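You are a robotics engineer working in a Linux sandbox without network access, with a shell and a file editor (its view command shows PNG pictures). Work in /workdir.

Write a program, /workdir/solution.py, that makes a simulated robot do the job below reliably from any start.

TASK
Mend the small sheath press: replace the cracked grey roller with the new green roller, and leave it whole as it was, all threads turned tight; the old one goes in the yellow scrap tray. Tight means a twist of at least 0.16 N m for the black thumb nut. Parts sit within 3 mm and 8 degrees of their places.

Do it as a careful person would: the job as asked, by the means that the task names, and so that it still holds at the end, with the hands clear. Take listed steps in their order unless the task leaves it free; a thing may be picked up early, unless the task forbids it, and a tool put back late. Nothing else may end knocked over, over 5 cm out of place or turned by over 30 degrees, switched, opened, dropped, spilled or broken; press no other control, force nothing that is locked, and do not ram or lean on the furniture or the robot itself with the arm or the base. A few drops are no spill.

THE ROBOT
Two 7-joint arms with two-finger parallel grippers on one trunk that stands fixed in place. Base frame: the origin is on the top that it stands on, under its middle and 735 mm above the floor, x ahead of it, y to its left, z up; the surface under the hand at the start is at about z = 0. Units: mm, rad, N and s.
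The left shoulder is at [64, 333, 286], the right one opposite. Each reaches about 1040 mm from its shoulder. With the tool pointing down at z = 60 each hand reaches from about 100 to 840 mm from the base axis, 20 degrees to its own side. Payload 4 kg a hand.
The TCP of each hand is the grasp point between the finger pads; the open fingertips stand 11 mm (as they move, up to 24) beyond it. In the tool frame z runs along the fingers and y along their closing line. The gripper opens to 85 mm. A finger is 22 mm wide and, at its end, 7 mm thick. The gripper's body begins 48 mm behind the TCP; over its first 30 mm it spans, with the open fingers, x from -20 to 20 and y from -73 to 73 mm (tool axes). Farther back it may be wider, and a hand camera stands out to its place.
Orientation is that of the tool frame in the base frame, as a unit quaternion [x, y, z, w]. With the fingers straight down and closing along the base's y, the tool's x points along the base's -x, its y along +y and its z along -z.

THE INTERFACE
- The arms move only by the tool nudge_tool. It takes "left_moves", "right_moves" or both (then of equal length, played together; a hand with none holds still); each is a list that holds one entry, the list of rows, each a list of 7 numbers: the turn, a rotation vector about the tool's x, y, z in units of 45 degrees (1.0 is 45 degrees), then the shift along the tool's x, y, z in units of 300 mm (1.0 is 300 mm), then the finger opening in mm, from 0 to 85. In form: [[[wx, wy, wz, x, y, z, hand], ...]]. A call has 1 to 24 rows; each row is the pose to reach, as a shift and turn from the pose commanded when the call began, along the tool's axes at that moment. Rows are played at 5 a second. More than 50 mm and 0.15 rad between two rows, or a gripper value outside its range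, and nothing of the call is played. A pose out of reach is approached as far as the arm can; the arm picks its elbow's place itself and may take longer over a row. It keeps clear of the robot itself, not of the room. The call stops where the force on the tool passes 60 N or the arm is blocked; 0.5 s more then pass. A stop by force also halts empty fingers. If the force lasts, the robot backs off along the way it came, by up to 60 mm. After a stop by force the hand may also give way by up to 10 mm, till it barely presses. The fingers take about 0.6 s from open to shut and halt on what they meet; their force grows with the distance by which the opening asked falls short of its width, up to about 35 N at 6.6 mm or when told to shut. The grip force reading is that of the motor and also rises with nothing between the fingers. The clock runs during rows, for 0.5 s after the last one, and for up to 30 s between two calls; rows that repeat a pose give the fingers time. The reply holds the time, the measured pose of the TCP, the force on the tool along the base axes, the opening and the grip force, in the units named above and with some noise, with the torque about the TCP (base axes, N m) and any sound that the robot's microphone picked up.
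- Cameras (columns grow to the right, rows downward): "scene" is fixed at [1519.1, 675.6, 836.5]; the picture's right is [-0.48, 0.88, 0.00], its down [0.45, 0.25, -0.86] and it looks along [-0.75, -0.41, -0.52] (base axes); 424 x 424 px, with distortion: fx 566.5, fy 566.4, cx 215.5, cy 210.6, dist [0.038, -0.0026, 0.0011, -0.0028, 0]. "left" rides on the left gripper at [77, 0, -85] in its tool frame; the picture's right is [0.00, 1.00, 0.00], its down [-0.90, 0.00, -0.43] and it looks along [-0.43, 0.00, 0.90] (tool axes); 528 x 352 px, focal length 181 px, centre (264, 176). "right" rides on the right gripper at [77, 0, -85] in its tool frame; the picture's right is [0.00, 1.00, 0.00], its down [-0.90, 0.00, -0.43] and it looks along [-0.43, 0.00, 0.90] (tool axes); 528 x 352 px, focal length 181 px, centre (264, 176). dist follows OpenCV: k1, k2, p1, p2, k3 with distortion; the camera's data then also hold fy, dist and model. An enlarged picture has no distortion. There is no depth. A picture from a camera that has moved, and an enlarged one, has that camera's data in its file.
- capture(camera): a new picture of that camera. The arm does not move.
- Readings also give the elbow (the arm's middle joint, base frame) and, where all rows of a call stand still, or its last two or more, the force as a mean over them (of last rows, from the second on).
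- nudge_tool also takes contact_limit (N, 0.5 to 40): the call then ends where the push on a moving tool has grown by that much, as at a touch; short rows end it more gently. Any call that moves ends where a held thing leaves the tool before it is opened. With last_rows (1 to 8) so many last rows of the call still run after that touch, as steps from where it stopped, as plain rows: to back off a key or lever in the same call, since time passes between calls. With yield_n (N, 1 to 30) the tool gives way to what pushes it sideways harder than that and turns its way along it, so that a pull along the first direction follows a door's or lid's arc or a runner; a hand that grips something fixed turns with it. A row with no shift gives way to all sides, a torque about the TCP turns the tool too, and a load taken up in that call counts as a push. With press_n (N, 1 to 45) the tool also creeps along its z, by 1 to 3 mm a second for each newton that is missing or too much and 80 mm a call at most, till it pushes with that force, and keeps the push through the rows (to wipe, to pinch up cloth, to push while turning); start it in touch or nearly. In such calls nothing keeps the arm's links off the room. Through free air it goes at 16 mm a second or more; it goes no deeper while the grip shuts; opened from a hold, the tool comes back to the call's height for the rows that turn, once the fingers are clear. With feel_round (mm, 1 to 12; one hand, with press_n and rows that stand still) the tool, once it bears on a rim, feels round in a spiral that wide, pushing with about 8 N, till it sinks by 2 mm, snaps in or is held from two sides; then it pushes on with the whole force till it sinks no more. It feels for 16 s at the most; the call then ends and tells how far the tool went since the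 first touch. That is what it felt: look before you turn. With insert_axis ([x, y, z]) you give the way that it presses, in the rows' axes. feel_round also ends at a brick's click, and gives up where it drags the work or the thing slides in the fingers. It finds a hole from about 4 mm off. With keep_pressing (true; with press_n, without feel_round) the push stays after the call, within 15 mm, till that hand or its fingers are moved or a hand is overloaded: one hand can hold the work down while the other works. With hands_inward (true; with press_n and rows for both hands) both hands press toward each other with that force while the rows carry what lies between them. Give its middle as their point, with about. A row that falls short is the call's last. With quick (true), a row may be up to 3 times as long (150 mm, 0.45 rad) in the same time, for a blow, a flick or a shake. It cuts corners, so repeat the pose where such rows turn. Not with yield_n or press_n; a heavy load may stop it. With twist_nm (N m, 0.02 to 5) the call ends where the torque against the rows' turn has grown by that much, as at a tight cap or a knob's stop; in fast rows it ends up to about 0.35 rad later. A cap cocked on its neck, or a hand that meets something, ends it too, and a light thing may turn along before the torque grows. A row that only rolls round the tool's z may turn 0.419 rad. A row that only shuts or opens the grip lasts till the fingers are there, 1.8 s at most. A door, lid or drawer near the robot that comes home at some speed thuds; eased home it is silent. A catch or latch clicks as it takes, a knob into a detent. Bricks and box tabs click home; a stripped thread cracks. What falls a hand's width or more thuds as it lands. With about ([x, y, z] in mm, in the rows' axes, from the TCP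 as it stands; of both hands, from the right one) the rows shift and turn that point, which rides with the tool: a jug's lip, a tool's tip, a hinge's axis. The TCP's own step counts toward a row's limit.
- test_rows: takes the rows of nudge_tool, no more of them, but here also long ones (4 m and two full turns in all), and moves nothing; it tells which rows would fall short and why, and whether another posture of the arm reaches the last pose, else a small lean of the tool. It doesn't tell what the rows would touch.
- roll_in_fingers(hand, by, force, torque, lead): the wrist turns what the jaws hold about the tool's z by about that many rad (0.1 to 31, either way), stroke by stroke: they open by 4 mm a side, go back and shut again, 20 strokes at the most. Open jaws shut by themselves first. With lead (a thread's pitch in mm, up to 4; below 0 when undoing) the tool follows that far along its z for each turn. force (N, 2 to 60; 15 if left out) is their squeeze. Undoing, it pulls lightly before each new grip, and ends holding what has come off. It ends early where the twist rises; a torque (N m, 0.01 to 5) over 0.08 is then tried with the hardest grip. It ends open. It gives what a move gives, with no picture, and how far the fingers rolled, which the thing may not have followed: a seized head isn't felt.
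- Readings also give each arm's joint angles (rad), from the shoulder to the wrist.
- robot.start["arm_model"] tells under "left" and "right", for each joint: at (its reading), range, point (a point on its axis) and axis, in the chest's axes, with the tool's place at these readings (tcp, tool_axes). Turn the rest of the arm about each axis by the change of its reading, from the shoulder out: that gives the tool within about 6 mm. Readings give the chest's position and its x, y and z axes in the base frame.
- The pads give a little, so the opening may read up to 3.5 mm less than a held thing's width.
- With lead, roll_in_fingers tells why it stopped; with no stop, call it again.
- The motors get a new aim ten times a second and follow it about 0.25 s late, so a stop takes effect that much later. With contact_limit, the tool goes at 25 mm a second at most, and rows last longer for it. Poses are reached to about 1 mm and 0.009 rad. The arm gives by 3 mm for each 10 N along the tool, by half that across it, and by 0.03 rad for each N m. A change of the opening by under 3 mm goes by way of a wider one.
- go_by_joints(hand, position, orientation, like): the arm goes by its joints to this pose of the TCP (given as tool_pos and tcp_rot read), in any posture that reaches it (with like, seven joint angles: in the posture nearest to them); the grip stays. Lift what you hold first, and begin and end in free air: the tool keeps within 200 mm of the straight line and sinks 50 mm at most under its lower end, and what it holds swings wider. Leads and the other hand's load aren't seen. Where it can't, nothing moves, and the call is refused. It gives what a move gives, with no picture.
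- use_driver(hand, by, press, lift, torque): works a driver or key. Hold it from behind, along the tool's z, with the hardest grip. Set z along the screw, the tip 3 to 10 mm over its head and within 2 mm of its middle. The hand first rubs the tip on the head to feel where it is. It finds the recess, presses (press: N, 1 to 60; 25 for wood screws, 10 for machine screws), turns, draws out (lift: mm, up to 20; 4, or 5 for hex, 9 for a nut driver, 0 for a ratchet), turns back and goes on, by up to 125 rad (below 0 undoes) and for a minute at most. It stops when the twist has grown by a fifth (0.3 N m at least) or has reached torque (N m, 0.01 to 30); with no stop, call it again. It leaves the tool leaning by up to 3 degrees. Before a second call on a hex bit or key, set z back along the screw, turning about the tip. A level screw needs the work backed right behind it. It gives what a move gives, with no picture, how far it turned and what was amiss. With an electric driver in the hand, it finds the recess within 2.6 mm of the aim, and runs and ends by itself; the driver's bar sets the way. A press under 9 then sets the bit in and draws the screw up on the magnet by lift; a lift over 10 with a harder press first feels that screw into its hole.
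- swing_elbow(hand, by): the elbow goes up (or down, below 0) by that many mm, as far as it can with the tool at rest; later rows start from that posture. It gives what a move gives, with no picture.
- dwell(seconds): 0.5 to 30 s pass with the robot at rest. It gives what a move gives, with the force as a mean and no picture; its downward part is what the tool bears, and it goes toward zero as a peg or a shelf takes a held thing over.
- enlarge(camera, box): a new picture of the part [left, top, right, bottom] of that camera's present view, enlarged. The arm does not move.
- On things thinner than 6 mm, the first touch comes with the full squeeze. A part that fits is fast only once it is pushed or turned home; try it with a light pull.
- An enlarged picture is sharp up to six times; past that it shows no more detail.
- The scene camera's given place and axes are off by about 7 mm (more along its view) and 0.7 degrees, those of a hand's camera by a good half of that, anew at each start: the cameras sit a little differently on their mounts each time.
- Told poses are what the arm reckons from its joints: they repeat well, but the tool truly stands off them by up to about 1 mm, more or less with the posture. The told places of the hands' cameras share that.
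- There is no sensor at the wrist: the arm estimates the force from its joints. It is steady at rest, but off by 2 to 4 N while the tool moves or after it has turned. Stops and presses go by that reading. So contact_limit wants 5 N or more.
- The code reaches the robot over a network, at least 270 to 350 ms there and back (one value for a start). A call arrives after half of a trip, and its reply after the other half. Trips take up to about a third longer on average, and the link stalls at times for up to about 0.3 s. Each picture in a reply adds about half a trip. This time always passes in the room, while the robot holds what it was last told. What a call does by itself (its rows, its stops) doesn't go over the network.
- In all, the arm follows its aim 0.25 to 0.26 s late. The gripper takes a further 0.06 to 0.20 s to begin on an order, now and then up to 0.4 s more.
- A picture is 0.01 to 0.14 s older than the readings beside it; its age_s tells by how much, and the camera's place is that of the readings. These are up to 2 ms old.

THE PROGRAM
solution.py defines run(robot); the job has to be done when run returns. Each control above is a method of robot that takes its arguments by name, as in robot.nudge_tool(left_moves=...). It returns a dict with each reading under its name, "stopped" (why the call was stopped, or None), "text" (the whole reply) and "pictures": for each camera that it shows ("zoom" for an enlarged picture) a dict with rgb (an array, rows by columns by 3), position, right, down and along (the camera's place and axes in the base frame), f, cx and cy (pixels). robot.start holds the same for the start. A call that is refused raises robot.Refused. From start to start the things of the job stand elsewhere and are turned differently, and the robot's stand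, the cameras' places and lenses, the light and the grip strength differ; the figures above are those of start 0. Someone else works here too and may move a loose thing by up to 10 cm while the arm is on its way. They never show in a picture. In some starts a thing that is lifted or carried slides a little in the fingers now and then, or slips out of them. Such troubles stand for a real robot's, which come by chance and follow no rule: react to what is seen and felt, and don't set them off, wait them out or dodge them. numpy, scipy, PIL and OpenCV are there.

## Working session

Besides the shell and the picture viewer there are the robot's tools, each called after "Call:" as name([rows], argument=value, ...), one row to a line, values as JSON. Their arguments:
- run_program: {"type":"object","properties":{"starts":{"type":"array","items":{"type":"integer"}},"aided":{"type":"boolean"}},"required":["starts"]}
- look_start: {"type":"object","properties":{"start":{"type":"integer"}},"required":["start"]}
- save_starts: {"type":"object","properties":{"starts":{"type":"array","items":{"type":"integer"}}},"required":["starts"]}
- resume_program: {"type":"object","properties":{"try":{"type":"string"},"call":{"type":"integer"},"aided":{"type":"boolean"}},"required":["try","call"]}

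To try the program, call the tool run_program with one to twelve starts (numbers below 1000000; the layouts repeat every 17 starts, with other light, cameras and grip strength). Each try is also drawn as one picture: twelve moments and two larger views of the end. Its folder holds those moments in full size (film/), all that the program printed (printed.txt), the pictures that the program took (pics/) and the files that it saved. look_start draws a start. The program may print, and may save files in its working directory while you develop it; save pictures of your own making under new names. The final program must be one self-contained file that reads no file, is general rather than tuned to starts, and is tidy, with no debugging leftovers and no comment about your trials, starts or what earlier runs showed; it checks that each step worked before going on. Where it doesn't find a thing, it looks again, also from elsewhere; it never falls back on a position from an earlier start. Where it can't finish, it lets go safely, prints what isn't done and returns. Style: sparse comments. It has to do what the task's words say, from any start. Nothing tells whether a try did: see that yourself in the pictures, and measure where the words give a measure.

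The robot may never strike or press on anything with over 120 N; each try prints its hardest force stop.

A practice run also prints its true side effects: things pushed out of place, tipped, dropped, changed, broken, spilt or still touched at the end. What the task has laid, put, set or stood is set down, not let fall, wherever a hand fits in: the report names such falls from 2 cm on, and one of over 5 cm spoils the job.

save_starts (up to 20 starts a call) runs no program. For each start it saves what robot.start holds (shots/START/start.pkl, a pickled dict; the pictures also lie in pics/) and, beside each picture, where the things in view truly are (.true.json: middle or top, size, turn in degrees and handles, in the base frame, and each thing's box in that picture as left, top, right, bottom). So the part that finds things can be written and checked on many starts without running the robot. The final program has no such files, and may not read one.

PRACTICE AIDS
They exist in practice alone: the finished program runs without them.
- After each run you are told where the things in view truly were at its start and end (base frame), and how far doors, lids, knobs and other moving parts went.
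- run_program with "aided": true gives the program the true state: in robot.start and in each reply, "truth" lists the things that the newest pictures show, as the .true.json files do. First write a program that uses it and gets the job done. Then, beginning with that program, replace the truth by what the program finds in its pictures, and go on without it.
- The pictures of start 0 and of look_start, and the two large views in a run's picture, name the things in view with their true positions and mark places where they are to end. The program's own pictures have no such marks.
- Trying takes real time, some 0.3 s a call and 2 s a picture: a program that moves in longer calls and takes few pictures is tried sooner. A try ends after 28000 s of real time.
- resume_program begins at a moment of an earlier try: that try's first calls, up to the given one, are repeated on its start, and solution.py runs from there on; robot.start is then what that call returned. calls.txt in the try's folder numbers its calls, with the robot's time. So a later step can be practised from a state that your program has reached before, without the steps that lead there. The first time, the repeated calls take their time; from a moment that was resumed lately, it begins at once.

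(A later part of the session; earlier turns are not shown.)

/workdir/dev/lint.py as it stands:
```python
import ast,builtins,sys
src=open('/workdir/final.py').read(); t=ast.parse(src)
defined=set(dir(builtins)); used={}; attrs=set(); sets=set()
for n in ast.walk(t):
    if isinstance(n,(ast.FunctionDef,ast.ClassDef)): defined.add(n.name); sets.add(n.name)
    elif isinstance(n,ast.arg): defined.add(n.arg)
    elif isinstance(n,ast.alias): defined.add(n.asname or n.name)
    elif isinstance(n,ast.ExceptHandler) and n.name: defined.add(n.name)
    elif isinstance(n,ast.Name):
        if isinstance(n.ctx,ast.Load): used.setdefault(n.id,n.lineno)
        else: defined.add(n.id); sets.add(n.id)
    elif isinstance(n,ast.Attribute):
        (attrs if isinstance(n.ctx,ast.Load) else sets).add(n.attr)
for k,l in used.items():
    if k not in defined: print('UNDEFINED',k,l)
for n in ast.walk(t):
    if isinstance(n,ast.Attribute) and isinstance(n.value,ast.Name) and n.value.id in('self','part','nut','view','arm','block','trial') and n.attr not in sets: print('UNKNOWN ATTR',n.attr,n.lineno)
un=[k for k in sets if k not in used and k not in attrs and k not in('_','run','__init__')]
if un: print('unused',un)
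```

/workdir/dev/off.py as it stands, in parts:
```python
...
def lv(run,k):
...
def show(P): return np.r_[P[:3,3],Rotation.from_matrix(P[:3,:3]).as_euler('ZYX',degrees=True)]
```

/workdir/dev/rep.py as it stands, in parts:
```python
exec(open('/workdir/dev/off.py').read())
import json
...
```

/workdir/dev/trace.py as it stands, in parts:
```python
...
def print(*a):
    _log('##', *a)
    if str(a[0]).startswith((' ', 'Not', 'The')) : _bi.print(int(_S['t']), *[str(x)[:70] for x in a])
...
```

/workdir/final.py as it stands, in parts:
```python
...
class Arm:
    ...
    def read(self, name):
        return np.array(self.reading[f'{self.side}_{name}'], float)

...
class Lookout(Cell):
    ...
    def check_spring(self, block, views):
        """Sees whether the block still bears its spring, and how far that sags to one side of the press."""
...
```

```bash
cd /workdir; grep -a -E '## [^l]|survey.*(block|nut)|roll' runs/035_start110/log.txt | cut -c1-185 | head -70
```

```text
    0.0 ## easing the near nut
 1513.0   5 roll_ 0 {'by': np.float64(-11.48707683140553), 'lead': np.float64(-1.25), 'force': 30} [464.9 178.7 204.  114.9  -0.1   1. ] F [-0.5, 0.3, 0.7] w 44.1 q [ 0.9  0.9 -0.4  1.1
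 1577.1   7 roll_ 0 {'by': np.float64(-11.48707683140553), 'lead': np.float64(-1.25), 'force': 30} [464.7 178.4 206.7 118.3   0.2   0.3] F [-0.5, 0.4, 0.8] w 44.4 q [ 1.   1.  -0.5  1.2
 1589.4 survey 14 near nut True [0.85]  [ 464.3  178.4  187.8 -153.2    0.5    0. ] true [465.0, 178.0, 188.0] 96.0 tilt 0 (1) err [-0.7  0.4 -0.2] 1.2
 1589.4 ## straightening the near block
 1620.2 survey 29 near block True [0.75, 0.74, 0.73]  [502.1 178.  117.5  -0.8  -0.8   0.3] true [502.0, 178.0, 138.0] -180.0 tilt 1 (1) err [-0.2 -0.1  0.7] 10.3
 1644.3 ## running down the near nut
 1712.9   40 roll_ 0 {'by': np.float64(12.555765812466465), 'lead': np.float64(1.25)} [465.2 178.4 202.7 177.   -0.2  -0.5] F [-5.0, 0.0, -0.8] w 44.1 q [-0.3 -1.1  0.6  1.2  2.3]  fing
 1769.0   43 roll_ 0 {'by': np.float64(12.555765812466465), 'lead': np.float64(1.25)} [464.6 178.8 200.  180.   -0.3   0.2] F [-5.7, 0.7, -1.1] w 44.1 q [-0.3 -1.   0.5  1.2  2.3]  fing
 1783.9 survey 51 near nut True [0.85]  [464.2 178.7 182.3 146.6  -0.3  -0. ] true [465.0, 179.0, 183.0] 99.0 tilt 0 (0) err [-0.8 -0.3 -0.7] 1.0
 1793.3 survey 56 near block True [0.79, 0.78, 0.73]  [501.8 178.5 118.4   0.3   0.2   1.2] true [502.0, 178.0, 139.0] -180.0 tilt 1 (1) err [-0.1  0.1  0.6] 1.2
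 1808.4 survey 62 far block True [0.78, 0.77, 0.56]  [655.6 179.3 119.4   0.4  12.6   2.1] true [661.0, 178.0, 140.0] -180.0 tilt 13 (13) err [-0.7  0.6  0.1] 1.7
 1808.4 ## straightening the far block
 1837.6 survey 77 far block True [0.8, 0.79, 0.78]  [657.1 179.4 118.5  -0.5  -0.    0.7] true [658.0, 179.0, 138.0] -180.0 tilt 0 (1) err [-0.9  0.2  1.7] 1.5
 1846.3 ## running down the far nut
 1913.8   86 roll_ 0 {'by': np.float64(11.367450875302453), 'lead': np.float64(1.25)} [ 694.4  178.7  206.  -114.     0.3    0.2] F [-0.2, -1.1, -2.6] w 44.7 q [ 0.1 -0.4  0.3  1.5  1.6
 1965.9   88 roll_ 0 {'by': np.float64(11.367450875302453), 'lead': np.float64(1.25)} [ 694.5  178.5  204.1 -111.5   -0.1   -0.5] F [-2.2, -0.4, -1.1] w 44.7 q [ 0.1 -0.3  0.3  1.5  1.6
 2018.2   90 roll_ 0 {'by': np.float64(11.367450875302453), 'lead': np.float64(1.25)} [694.2 178.9 203.  -14.3  -0.6   0.1] F [0.5, -0.6, -0.3] w 44.1 q [0.2 0.  0.  1.5 0. ] it turns t
 2027.5 survey 97 far nut True [0.82, 0.23]  [694.3 179.1 183.6  97.4   0.7   0.1] true [695.0, 179.0, 184.0] 120.0 tilt 0 (1) err [-0.7  0.1 -0.4] 1.0
 2038.2 survey 102 near block True [0.78, 0.77, 0.76]  [500.9 180.1 117.7   1.4   0.5   2.1] true [501.0, 179.0, 139.0] -180.0 tilt 0 (2) err [ 0.1  0.3 -0.1] 1.0
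 2048.8 survey 107 far block True [0.69, 0.68, 0.64]  [655.6 178.8 119.5 179.8 -12.7  -0.4] true [661.0, 179.0, 139.0] -180.0 tilt 13 (13) err [-0.7 -0.4  1.2] 6.4
 2048.8 ## easing the far nut
 2128.4   112 roll_ 0 {'by': np.float64(-9.872233384318271), 'lead': np.float64(-1.25), 'force': 30} [694.5 179.  205.2  21.9   0.1   0. ] F [0.1, 1.2, -0.3] w 44.7 q [ 0.3  0.1 -0.1  1
 2187.4   114 roll_ 0 {'by': np.float64(-9.872233384318271), 'lead': np.float64(-1.25), 'force': 30} [694.6 178.9 207.5  25.2   0.    0.5] F [-0.4, 1.8, -0.8] w 44.4 q [ 0.3  0.1 -0.1  
 2199.1 survey 121 far nut True [0.84, 0.25]  [ 694.5  179.2  187.6 -102.6    0.4    0. ] true [695.0, 179.0, 187.0] 170.0 tilt 0 (0) err [-0.5  0.2  0.6] 0.9
 2199.1 ## straightening the far block
 2229.4 survey 136 far block True [0.63, 0.58, 0.56]  [655.7 178.9 118.9  -1.3  12.8  -0.3] true [661.0, 179.0, 140.0] -180.0 tilt 12 (13) err [-0.7 -0.1 -0.4] 5.6
 2244.1 ## straightening the far block
 2280.0 survey 156 far block True [0.83, 0.65, 0.42]  [657.7 178.5 117.8  -0.3  -0.1   0. ] true [658.0, 179.0, 138.0] -180.0 tilt 1 (0) err [-0.3 -0.5  1. ] 1.2
 2290.8 ## running down the far nut
 2356.2   166 roll_ 0 {'by': np.float64(12.17924195444466), 'lead': np.float64(1.25)} [ 694.9  178.8  205.  -160.2   -0.1   -0. ] F [-3.2, 2.1, -2.0] w 44.4 q [ 0.1 -0.5  0.4  1.5  2.4]
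 2410.5   168 roll_ 0 {'by': np.float64(12.17924195444466), 'lead': np.float64(1.25)} [ 695.   179.   203.5 -157.9    0.2   -0.5] F [-5.1, 0.6, -1.1] w 44.1 q [ 0.1 -0.4  0.4  1.5  2.4]
 2425.4 survey 175 far nut True [0.83, 0.35, 0.32]  [ 694.4  179.1  182.8 -112.6    0.5   -0. ] true [695.0, 179.0, 183.0] -145.0 tilt 0 (1) err [-0.6  0.1 -0.2] 0.8
 2439.9 survey 181 near block True [0.79, 0.76, 0.7]  [501.8 179.  118.1   0.6   0.2  -2.8] true [502.0, 180.0, 138.0] -180.0 tilt 3 (3) err [-0.1  0.   1.3] 1.3
 2454.9 survey 187 far block True [0.83, 0.8, 0.79]  [657.3 179.2 118.2  -0.6  -0.4  -3.2] true [658.0, 180.0, 138.0] -180.0 tilt 3 (3) err [-0.8  0.4  1.4] 1.3
 2454.9 ## tightening the near nut
 2479.2   192 roll_ 0 {'by': 16.0, 'lead': np.float64(1.25), 'torque': 0.35} [464.7 178.5 201.2  -3.8  -0.1  -0.1] F [-0.6, -1.0, -0.4] w 44.1 q [ 0.3 -0.1  0.1  1.  -0.3] the twist at 
 2491.8 survey 200 near nut True [0.85, 0.39, 0.36]  [463.9 178.7 182.7  -3.5   0.1   0. ] true [465.0, 179.0, 182.0] 43.0 tilt 0 (0) err [-1.1 -0.3  0.7] 0.8
 2491.8 ## tightening the far nut
 2515.4   205 roll_ 0 {'by': 16.0, 'lead': np.float64(1.25), 'torque': 0.35} [694.4 178.7 199.3 -93.8  -0.1  -0.2] F [-1.8, -1.1, -1.8] w 44.4 q [ 0.1 -0.3  0.2  1.5  1.3] the twist at 
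 2533.2 survey 214 far nut True [0.87, 0.53, 0.5]  [694.4 178.9 182.1   7.4   0.3   0. ] true [695.0, 179.0, 182.0] 139.0 tilt 0 (0) err [-0.6 -0.1  0.1] 1.2
 2541.7 survey 218 near nut True [0.8, 0.37]  [ 464.2  178.9  182.5 -112.8    0.6   -0. ] true [465.0, 179.0, 182.0] 43.0 tilt 0 (1) err [-0.8 -0.1  0.5] 1.2
 2550.3 survey 222 far nut True [0.85, 0.28, 0.11]  [694.4 179.  182.5 127.4   0.6  -0. ] true [695.0, 179.0, 182.0] 139.0 tilt 0 (1) err [-0.6 -0.   0.5] 1.0
 2570.6 survey 231 near block True [0.78, 0.67, 0.48]  [501.9 179.1 117.5   0.2   0.5  -1.9] true [502.0, 180.0, 138.0] -180.0 tilt 4 (2) err [ 0.1 -0.2  0.7] 7.6
 2592.0 survey 237 far block True [0.83, 0.82, 0.81]  [657.3 179.3 118.2  -0.4  -0.2  -2.3] true [658.0, 180.0, 138.0] -180.0 tilt 3 (2) err [-0.8  0.1  1.4] 1.4
 2592.0 ## looking for the green roller
 2602.0 survey 242 green roller True [0.79, 0.75, 0.66]  [580.6 178.1 108.4   0.1   0.1  -1.2] true [580.0, 178.0, 108.0] -180.0 tilt 24 (1) err [0.6 0.1 0.4] 6.5
 2615.8 ## looking for the grey roller
 2632.0 survey 250 grey roller True [0.77]  [263.8 162.5  36.   89.9   0.   -0.4] true [264.0, 162.0, 36.0] -90.0 tilt 6 (0) err [-0.2  0.5  0. ] 6.0
 2632.0 ## centring the far block
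 2666.7 survey 265 far block True [0.81, 0.8, 0.41]  [657.5 178.6 118.   -0.4  -0.3  -1.7] true [658.0, 179.0, 138.0] -180.0 tilt 2 (2) err [-0.6  0.2  1.2] 1.0
 2690.7 survey 275 near block True [0.79, 0.78, 0.43]  [501.9 180.7 117.3   0.5   0.1   1.4] true [502.0, 180.0, 138.0] -180.0 tilt 2 (1) err [-0.1  0.2  0.5] 1.2
 2690.7 ## centring the near block
 2718.0 survey 290 near block True [0.79, 0.77, 0.74]  [501.6 178.6 118.3   0.4   0.4  -0.4] true [502.0, 178.0, 138.0] -180.0 tilt 1 (1) err [-0.2  0.7  1.5] 1.0
 2737.4 survey 299 far block True [0.81, 0.8, 0.79]  [657.5 179.7 118.1   0.4  -0.5  -0.5] true [658.0, 180.0, 138.0] -180.0 tilt 1 (1) err [-0.7 -0.1  1.3] 1.2
 2737.4 ## centring the far block
 2764.6 survey 314 far block True [0.81, 0.8, 0.79]  [657.7 178.9 117.9  -1.1  -0.2  -0.4] true [658.0, 179.0, 139.0] -180.0 tilt 1 (0) err [-0.4  0.1  0.1] 1.2
 2784.0 survey 323 near block True [0.79, 0.78, 0.77]  [501.8 179.4 118.1   0.3   0.2  -0.7] true [502.0, 179.0, 138.0] -180.0 tilt 1 (1) err [-0.1  0.6  1.3] 1.0
 2784.0 ## centring the near block
 2812.3 survey 338 near block True [0.79, 0.78, 0.77]  [501.6 178.7 118.2   0.2   0.3  -0.7] true [502.0, 179.0, 138.0] -180.0 tilt 1 (1) err [-0.3 -0.1  1.4] 1.1
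 2832.5 survey 347 far block True [0.84, 0.83, 0.44]  [657.1 178.9 118.2  -0.1  -0.2  -1.5] true [658.0, 179.0, 138.0] -180.0 tilt 1 (2) err [-0.9  0.5  1.4] 1.5
 2832.5 ## centring the far block
 2859.8 survey 362 far block True [0.82, 0.81, 0.8]  [657.6 178.7 118.1  -0.3  -0.5  -0.7] true [658.0, 179.0, 138.0] -180.0 tilt 1 (1) err [-0.6  0.   1.3] 1.4
 2880.3 survey 371 near block True [0.77, 0.76, 0.74]  [501.9 179.2 117.4   0.6   0.1  -0.1] true [502.0, 179.0, 138.0] -180.0 tilt 1 (0) err [-0.1  0.2  0.6] 6.2
 2880.3 ## centring the near block
 2912.8 survey 386 near block True [0.77, 0.76, 0.52]  [501.9 178.2 118.    0.4   0.1   0.5] true [502.0, 178.0, 139.0] 180.0 tilt 0 (1) err [-0.   0.1  0.2] 7.1
 2943.8 survey 396 far block True [0.81, 0.52, 0.48]  [657.4 178.8 118.2  -0.1  -0.4  -0.5] true [658.0, 179.0, 139.0] -180.0 tilt 0 (1) err [-0.8 -0.   0.4] 1.8
 2946.8 ## The press is mended.
```

```bash
cd /workdir; cat > /tmp/g.py <<'E'
exec(open('/workdir/dev/off.py').read())
run=glob.glob('/workdir/runs/035_*')[0]
L=[l.split() for l in open(run+'/log.txt',errors='ignore') if ' survey ' in l and 'block True' in l or '## centr' in l]
ks=sorted(int(f[-8:-4]) for f in glob.glob(run+'/v*.pkl'))
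for l in L:
    if float(l[0])<2560: continue
    if l[1]=='##': print(*l); continue
    k=int(l[2]); vs=[lv('035',ks[ks.index(k)-1]),lv('035',k)]; j=vs[1].job
    nxt=[x for x in ks if x>k]
    b=vs[1].part[l[3]+' block']
    if nxt: b.pose=lv('035',nxt[0]).part[b.name].pose
    j.check_spring(b,vs)
    print(l[0],l[3],round(b.sag,2),[ (t['centre'],t['tilt']) for t in sorted(vs[0].d['truth'],key=lambda t:t.get('centre',[0])[0]) if 'spring' in t['name']])
print(show(j.press.pose))
E
python3 /tmp/g.py
```

```text
2570.6 near 2.82 [([502.0, 181.0, 153.0], 4), ([658.0, 182.0, 153.0], 3)]
2592.0 far 3.33 [([502.0, 181.0, 153.0], 4), ([658.0, 182.0, 153.0], 3)]
2632.0 ## centring the far block
2666.7 far 1.93 [([502.0, 181.0, 153.0], 2), ([658.0, 180.0, 153.0], 2)]
2690.7 near 2.37 [([502.0, 181.0, 153.0], 2), ([658.0, 180.0, 153.0], 2)]
2690.7 ## centring the near block
2718.0 near 1.15 [([502.0, 179.0, 153.0], 1), ([658.0, 181.0, 153.0], 1)]
2737.4 far 2.67 [([502.0, 179.0, 153.0], 1), ([658.0, 181.0, 153.0], 1)]
2737.4 ## centring the far block
2764.6 far 1.76 [([503.0, 180.0, 153.0], 1), ([658.0, 180.0, 153.0], 1)]
2784.0 near 1.82 [([503.0, 180.0, 153.0], 1), ([658.0, 180.0, 153.0], 1)]
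2784.0 ## centring the near block
2812.3 near 1.19 [([503.0, 179.0, 153.0], 1), ([658.0, 180.0, 153.0], 1)]
2832.5 far 2.07 [([503.0, 179.0, 153.0], 1), ([658.0, 180.0, 153.0], 1)]
2832.5 ## centring the far block
2859.8 far 1.38 [([503.0, 180.0, 153.0], 1), ([658.0, 180.0, 153.0], 1)]
2880.3 near 1.87 [([503.0, 180.0, 153.0], 1), ([658.0, 180.0, 153.0], 1)]
2880.3 ## centring the near block
2912.8 near 0.29 [([503.0, 179.0, 154.0], 0), ([658.0, 179.0, 154.0], 0)]
2943.8 far 1.04 [([503.0, 179.0, 154.0], 0), ([658.0, 179.0, 154.0], 0)]
[579.3  178.49  11.49  -0.06  -0.    -0.  ]
```

```bash
cd /workdir && ls && cat build.sh && wc -l src/* && grep -n "sag" src/*.py
```

```text
build.sh
dev
final.py
lg
mkresume.py
mont.py
pics
runs
seq.py
shots
show_truth.py
solution.py
src
src_015
src_017
src_019
start0
tr.py
vm.py
vv.py
#!/bin/sh
cd /workdir
cat src/[a-z]_*.py > final.py
if [ "$1" = final ]; then cp final.py solution.py; else cat final.py dev/trace.py $1 > solution.py; fi
python3 dev/lint.py; python3 -c "import ast;ast.parse(open('solution.py').read())" && wc -l final.py
   83 src/a_head.py
  137 src/b_shapes.py
  211 src/c_models.py
  246 src/d_vision.py
  140 src/e_arm.py
   96 src/f_cell.py
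  223 src/g_sight.py
  244 src/h_handle.py
  312 src/i_job.py
 1692 total
src/c_models.py:168:    spring_seat, sag = shift(z=36), 0
src/g_sight.py:161:        """Sees whether the block still bears its spring, and how far that sags to one side of the press."""
src/g_sight.py:168:        block.sag = self.on_press(spring.pose)[1, 3]
src/i_job.py:79:        block = max(self.blocks, key=lambda block: abs(block.sag))
src/i_job.py:80:        if self.inspected and abs(block.sag) > 1.5 and self.centrings < MOST_CENTRINGS:
src/i_job.py:167:        self.guide(block, [shift(y=-0.7 * block.sag) @ spin(X, 0.5 * block.sag)] * 2)
```

```bash
cd /workdir && cat src/a_head.py src/i_job.py
```

```text
import copy
import functools
import itertools

import cv2
import numpy as np
from scipy.spatial.transform import Rotation

X, Y, Z = np.eye(3)
CHANCE = np.random.default_rng(0)


def turn(vector):
    return Rotation.from_rotvec(vector).as_matrix()


def turn_vector(matrix):
    return Rotation.from_matrix(matrix).as_rotvec()


def frame(place=(0, 0, 0), axes=np.eye(3)):
    pose = np.eye(4)
    pose[:3, :3], pose[:3, 3] = axes, place
    return pose


def shift(x=0.0, y=0.0, z=0.0):
    return frame((x, y, z))


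def spin(axis, degrees):
    return frame(axes=turn(axis * np.radians(degrees)))


def turn_about(point, vector):
    return frame(point, turn(vector)) @ frame(-np.asarray(point))


def raised(pose, by):
    return shift(z=by) @ pose


def inverse(pose):
    return np.linalg.inv(pose)


def apply(pose, points):
    return np.asarray(points) @ pose[:3, :3].T + pose[:3, 3]


def norm(vectors):
    return np.linalg.norm(vectors, axis=-1)


def unit(vectors):
    return vectors / (norm(vectors)[..., None] + 1e-12)


def angle(a, b):
    return np.degrees(np.arccos(np.clip((unit(a) * unit(b)).sum(-1), -1, 1)))


def spread(low, high, step):
    count = max(int((high - low) / step), 1)
    return low + (high - low) * (np.arange(count) + 0.5) / count


def grid(step, *halves):
    axes = [np.arange(-(half // step), half // step + 1) * float(step) for half in halves]
    return np.stack(np.meshgrid(*axes), -1).reshape(-1, len(halves))


def padded(points, margin):
    return np.concatenate([points - margin, points + margin])


def sides(*span):
    return [np.multiply(span, sign) for sign in (-1, 1)]


def about(half):
    return -half, half



TIGHT = 0.35
AIMS = ((0, 0), (1.2, 0), (-1.2, 0), (0, 1.2), (0, -1.2))
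MOST_STEPS, MOST_TROUBLES, MOST_CENTRINGS = 250, 30, 8


class Repair(Handler):
    """Chooses each next step from how the parts are seen to lie, so that it also puts mishaps right."""

    def __init__(self, robot):
        super().__init__(robot)
        self.nuts = [Nut('near nut', shift(-STUD_X, 0, 170.3), (-185, 150)), Nut('far nut', shift(STUD_X, 0, 170.3), (-140, 150))]
        self.bar = Bar('top bar', shift(z=157), (115, 155))
        self.blocks = [Block('near', shift(-SLOT_X, 0, 105.8), (-95, 150)), Block('far', shift(SLOT_X, 0, 105.8), (-50, 150))]
        self.old, self.new = Roller('grey', shift(z=96), (225, 20)), Roller('green', shift(z=96), (225, 20), BOARD_LOOKS[0])
        self.tray = Tray('scrap tray', hint=BOARD_LOOKS[3])
        self.laid_in_tray = self.inspected = False
        self.centrings = 0

    @property
    def loose_springs(self):
        return [block.spring for block in self.blocks if block.shapes is Block.bare]

    @property
    def parts(self):
        return [*self.nuts, self.bar, *self.blocks, *self.loose_springs, self.new, self.tray, self.old]

    def off_seat(self, part):
        return inverse(part.seat) @ self.on_press(part.pose)

    def height_off_seat(self, part):
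        return self.off_seat(part)[2, 3]

    def seated(self, part):
        if part.pose is None or isinstance(part, Spring) or isinstance(part, Nut) and not part.threaded:
            return False
        pose = self.off_seat(part)
        lean = 0 if isinstance(part, Roller) else angle(pose[:3, 2], Z)
        skew = 0 if isinstance(part, Nut) else min(angle(pose[:3, 0], X), angle(pose[:3, 0], -X))
        highest = 10 if isinstance(part, Nut) and not part.tight else 2
        return norm(pose[:2, 3]) < 5 and -4 < pose[2, 3] < highest and skew < 6.5 and lean < 11

    def leans_in_slot(self, part):
        return isinstance(part, Block) and part.tries < 4 and norm(self.off_seat(part)[:3, 3]) < 6

    def scrapped(self):
        if self.old.pose is None or self.tray.pose is None or self.held is self.old:
            return False
        inside = (abs(apply(inverse(self.tray.pose), self.old.points)).max(0) < (95, 110, 50)).all()
        return inside and (self.laid_in_tray or self.old.tries > 3)

    def next_step(self):
        """The name, action and part of the next step, or None if the job is done."""
        for part in self.parts:
            if not part.sure:
                return 'looking for', self.seek, part
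        layers = [[self.new], self.blocks, self.loose_springs, [self.bar], self.nuts]
        for level, layer in enumerate(layers):
            wanted = [part for part in layer if not self.seated(part)]
            covering = [part for upper in layers[:level:-1] for part in upper if self.over_press(part)]
            if wanted and self.leans_in_slot(wanted[0]):
                nut = self.nuts[self.blocks.index(wanted[0])]
                if nut.threaded and self.height_off_seat(nut) < 4.5:
                    return 'easing', self.ease, nut
                return 'straightening', self.straighten, wanted[0]
            if wanted and covering:
                return 'taking off', self.take_off, covering[0]
            if wanted and self.scrapped():
                return 'fitting', self.mount, max(wanted, key=self.over_press)
            if not self.scrapped():
                return 'scrapping', self.scrap, self.old
        for nut in self.nuts:
            if self.height_off_seat(nut) > 3:
                return 'running down', self.run_down, nut
        for nut in self.nuts:
            if not nut.tight:
                return 'tightening', self.tighten, nut
        block = max(self.blocks, key=lambda block: abs(block.sag))
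        if self.inspected and abs(block.sag) > 1.5 and self.centrings < MOST_CENTRINGS:
            return 'centring', self.centre, block
        return None

    def grip(self, part):
        if isinstance(part, Nut) and part.threaded:
            self.unscrew(part)
        else:
            super().grip(part)

    def take_off(self, part):
        self.pick(part)
        self.park()

    def over_nut(self, nut):
        """Centres the open fingers on the nut at their present height."""
        self.arm.opening = 44
        self.arm.move(frame(nut.place * [1, 1, 0] + self.arm.pose[2, 3] * Z, self.facing), 10)

    def unscrew(self, nut):
        self.approach(nut)
        nut.tight = False
        for _ in range(4):
            if 'come off' in self.arm.roll(by=-31, lead=-nut.pitch, force=30):
                nut.threaded = False
                return self.note_hold(nut, nut.grasp())
            self.over_nut(nut)
        raise Trouble(f'the {nut.name} does not come off')

    def scrap(self, roller):
        self.laid_in_tray = False
        self.pick(roller)
        for _ in range(4):
            before, pose = self.tray.place, self.place_in_tray()
            if pose is None:
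                return self.park()
            self.travel(raised(self.tool_for(pose), 110))
            if not self.track(self.tray):
                self.seek(self.tray)
            if norm(self.tray.place - before) < 6:
                self.set_down(pose)
                self.laid_in_tray = True
                return
        raise Trouble('the scrap tray does not stay in its place')

    def place_in_tray(self):
        choices = list(itertools.product(range(0, 360, 90), range(-60, 61, 15), range(-40, 41, 10)))
        poses = np.array([self.tray.pose @ spin(Z, yaw) @ shift(0, aside, self.tray.floor) @ self.old.rests[0] @ spin(X, roll)
                          for yaw, aside, roll in choices])
        costs = self.awkward(self.tool_for(poses)) + [abs(aside) / 30 + (yaw % 180 == 0) for yaw, aside, _ in choices]
        for pose in poses[np.argsort(costs)[:np.isfinite(costs).sum()]]:
            tool = self.tool_for(pose)
            if self.arm.reaches(raised(tool, 110)) and self.fits(self.old.at(pose), tool, self.girth, 12, 6):
                return pose
        return None

    def mount(self, part):
        if isinstance(part, Spring):
            block = next(block for block in self.blocks if block.spring is part)
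            part.seat = self.on_press(block.pose) @ block.spring_seat
        self.pick(part)
        for aim in AIMS:
            way = self.tools_in(part, self.press.pose)
            if not (part.suits_fitting(inverse(self.hold)) and self.fits(part.at(way[-1] @ self.hold), raised(way[-1], 2), self.girth, 12)):
                return self.park()
            for block in self.blocks:
                block.sure &= part not in (self.bar, block.spring)
            if self.insert(part, way[0], aim):
                return self.let_go()
            self.lift()
        raise Trouble(f'the {part.name} does not go in')

    def straighten(self, block):
        """Tips a block back onto its seat when its foot has ridden up on the roller's shoulder."""
        self.grip(block)
        self.bar.sure = not self.over_press(self.bar)
        for nut in self.nuts:
            nut.tight = False
        self.guide(block, [pose for pose, _ in block.way_in()[-2:]])

    def centre(self, block):
        """Pushes a block a little past upright when the tightening has left its spring leaning."""
        self.centrings += 1
        self.bar.pose = self.press.pose @ self.bar.seat
        self.grip(block)
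        for part in (self.bar, *self.blocks):
            part.sure = False
        self.guide(block, [shift(y=-0.7 * block.sag) @ spin(X, 0.5 * block.sag)] * 2)

    def guide(self, block, poses):
        """Leads the gripped block in its slot through poses that are given from its seat."""
        ways = [self.tool_for(self.press.pose @ block.seat @ np.array(poses) @ twin) for twin in block.twins()]
        for tool in min(ways, key=lambda tools: angle(tools[-1, :3, 1], self.arm.aim[:3, 1])):
            self.arm.probe(tool, 20, 2)
        self.let_go()
        self.seek(block)
        if self.seated(block):
            block.tries = 0

    def tools_in(self, part, press):
        """The tool's poses on the held part's way into its seat."""
        way = press @ part.seat @ np.array([pose for pose, _ in part.way_in()])
        return min((self.tool_for(way @ twin) for twin in Part.twins(part)), key=lambda tools: self.awkward(tools[-1]))

    def insert(self, part, start, aim):
        self.travel(raised(start, 12))
        self.insist_on_hold()
        press = self.sight_press(part.seat[0, 3] or self.on_press(self.arm.pose)[0, 0])
        way = self.tools_in(part, press @ shift(*aim))
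        self.arm.home_in(way[0])
        self.check_grip()
        if any(self.lower(tool) > stuck for tool, (_, stuck) in zip(way[1:], part.way_in()[1:])):
            return False
        if isinstance(part, Nut):
            part.threaded = self.start_thread()
            return part.threaded
        return True

    def start_thread(self):
        """Turns the held nut on, lightly pressed, and tells whether the thread then holds it against a light pull."""
        arm = self.arm
        centre = apply(arm.aim, self.hold[:3, 3])
        pressed = raised(arm.aim, arm.pose[2, 3] - 2.5 - arm.aim[2, 3])
        arm.play([turn_about(centre, -np.radians(turned) * Z) @ pressed for turned in np.arange(0, 113, 7.5)])
        level = arm.pose[2, 3]
        rest = raised(arm.aim, level - arm.aim[2, 3])
        arm.play([rest, raised(rest, 2), raised(rest, 4)])
        self.check_grip()
        caught = arm.pose[2, 3] - level < 2
        if caught:
            arm.play([rest])
        return caught

    def screw(self, nut, by, **settings):
        """Turns the nut on or back, and gives the reason why the turning ended early, if it did."""
        self.approach(nut)
        start, stop = self.arm.pose[2, 3], ''
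        calls = int(abs(by) // 16.5) + 1
        for _ in range(calls):
            stop = stop or self.arm.roll(by=by / calls, lead=np.copysign(nut.pitch, by), **settings)
            self.over_nut(nut)
        nut.pose = raised(nut.pose, max(self.arm.pose[2, 3] - start, -self.height_off_seat(nut)))
        nut.sure = False
        self.back_off()
        return stop

    def run_down(self, nut):
        height = self.height_off_seat(nut)
        self.screw(nut, 2 * np.pi * (height - 1) / nut.pitch)
        self.seek(nut)
        if self.height_off_seat(nut) > max(height - 1.5, 3):
            self.pick(nut)
            raise Trouble(f'the {nut.name} does not run down')
        for block in self.blocks:
            block.sure = False

    def ease(self, nut):
        """Turns the nut back far enough to free the block beside it."""
        height, nut.tight = self.height_off_seat(nut), False
        self.screw(nut, 2 * np.pi * (height - 5.7) / nut.pitch, force=30)
        self.seek(nut)
        if self.height_off_seat(nut) < height + 0.5:
            raise Trouble(f'the {nut.name} does not turn back')

    def tighten(self, nut):
        nut.tight = 'torque asked for' in self.screw(nut, 32, torque=TIGHT)
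        if not nut.tight:
            raise Trouble(f'the {nut.name} does not get tight')

    def work(self):
        troubles = upsets = 0
        for _ in range(MOST_STEPS):
            part = self.held
            try:
                if upsets:
                    self.recover(upsets)
                    upsets = 0
                step = self.next_step()
                if step is None and self.inspected:
                    return
                if step is None:
                    self.inspect()
                    continue
                name, action, part = step
                print(f'{name} the {part.name}')
                self.inspected &= action in (self.seek, self.centre)
                action(part)
            except (Trouble, self.robot.Refused) as trouble:
                print(' ', trouble)
                troubles, upsets = troubles + 1, upsets + 1
                if part:
                    part.sure = False
                if troubles == MOST_TROUBLES:
                    return
                if troubles % 3 == 0:
                    self.inspect()

    def inspect(self):
        """Has every part looked at anew."""
        self.inspected = True
        for part in self.parts:
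            part.sure = False

    def finish(self):
        """Leaves the hand empty and clear."""
        for last_resort in (False, True):
            try:
                if last_resort and self.held:
                    self.lower(raised(self.arm.aim, -300))
                    self.let_go()
                return self.recover(1)
            except (Trouble, self.robot.Refused) as trouble:
                print(' ', trouble)

    def undone(self):
        wanted = (self.new, *self.blocks, *self.loose_springs, self.bar, *self.nuts)
        return ([f'the {part.name} is not in its place' for part in wanted if not self.seated(part)]
                + [f'the {nut.name} is not tight' for nut in self.nuts if not nut.tight]
                + ['the grey roller is not in the tray'] * (not self.scrapped()))

    def run(self):
        try:
            self.get_ready([*self.nuts, self.bar, *self.blocks, self.old])
        except (Trouble, self.robot.Refused) as trouble:
            print(f'Nothing is done: {trouble}')
            return
        self.work()
        self.finish()
        print('Not done: ' + '; '.join(self.undone()) if self.undone() else 'The press is mended.')


def run(robot):
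    Repair(robot).run()
```

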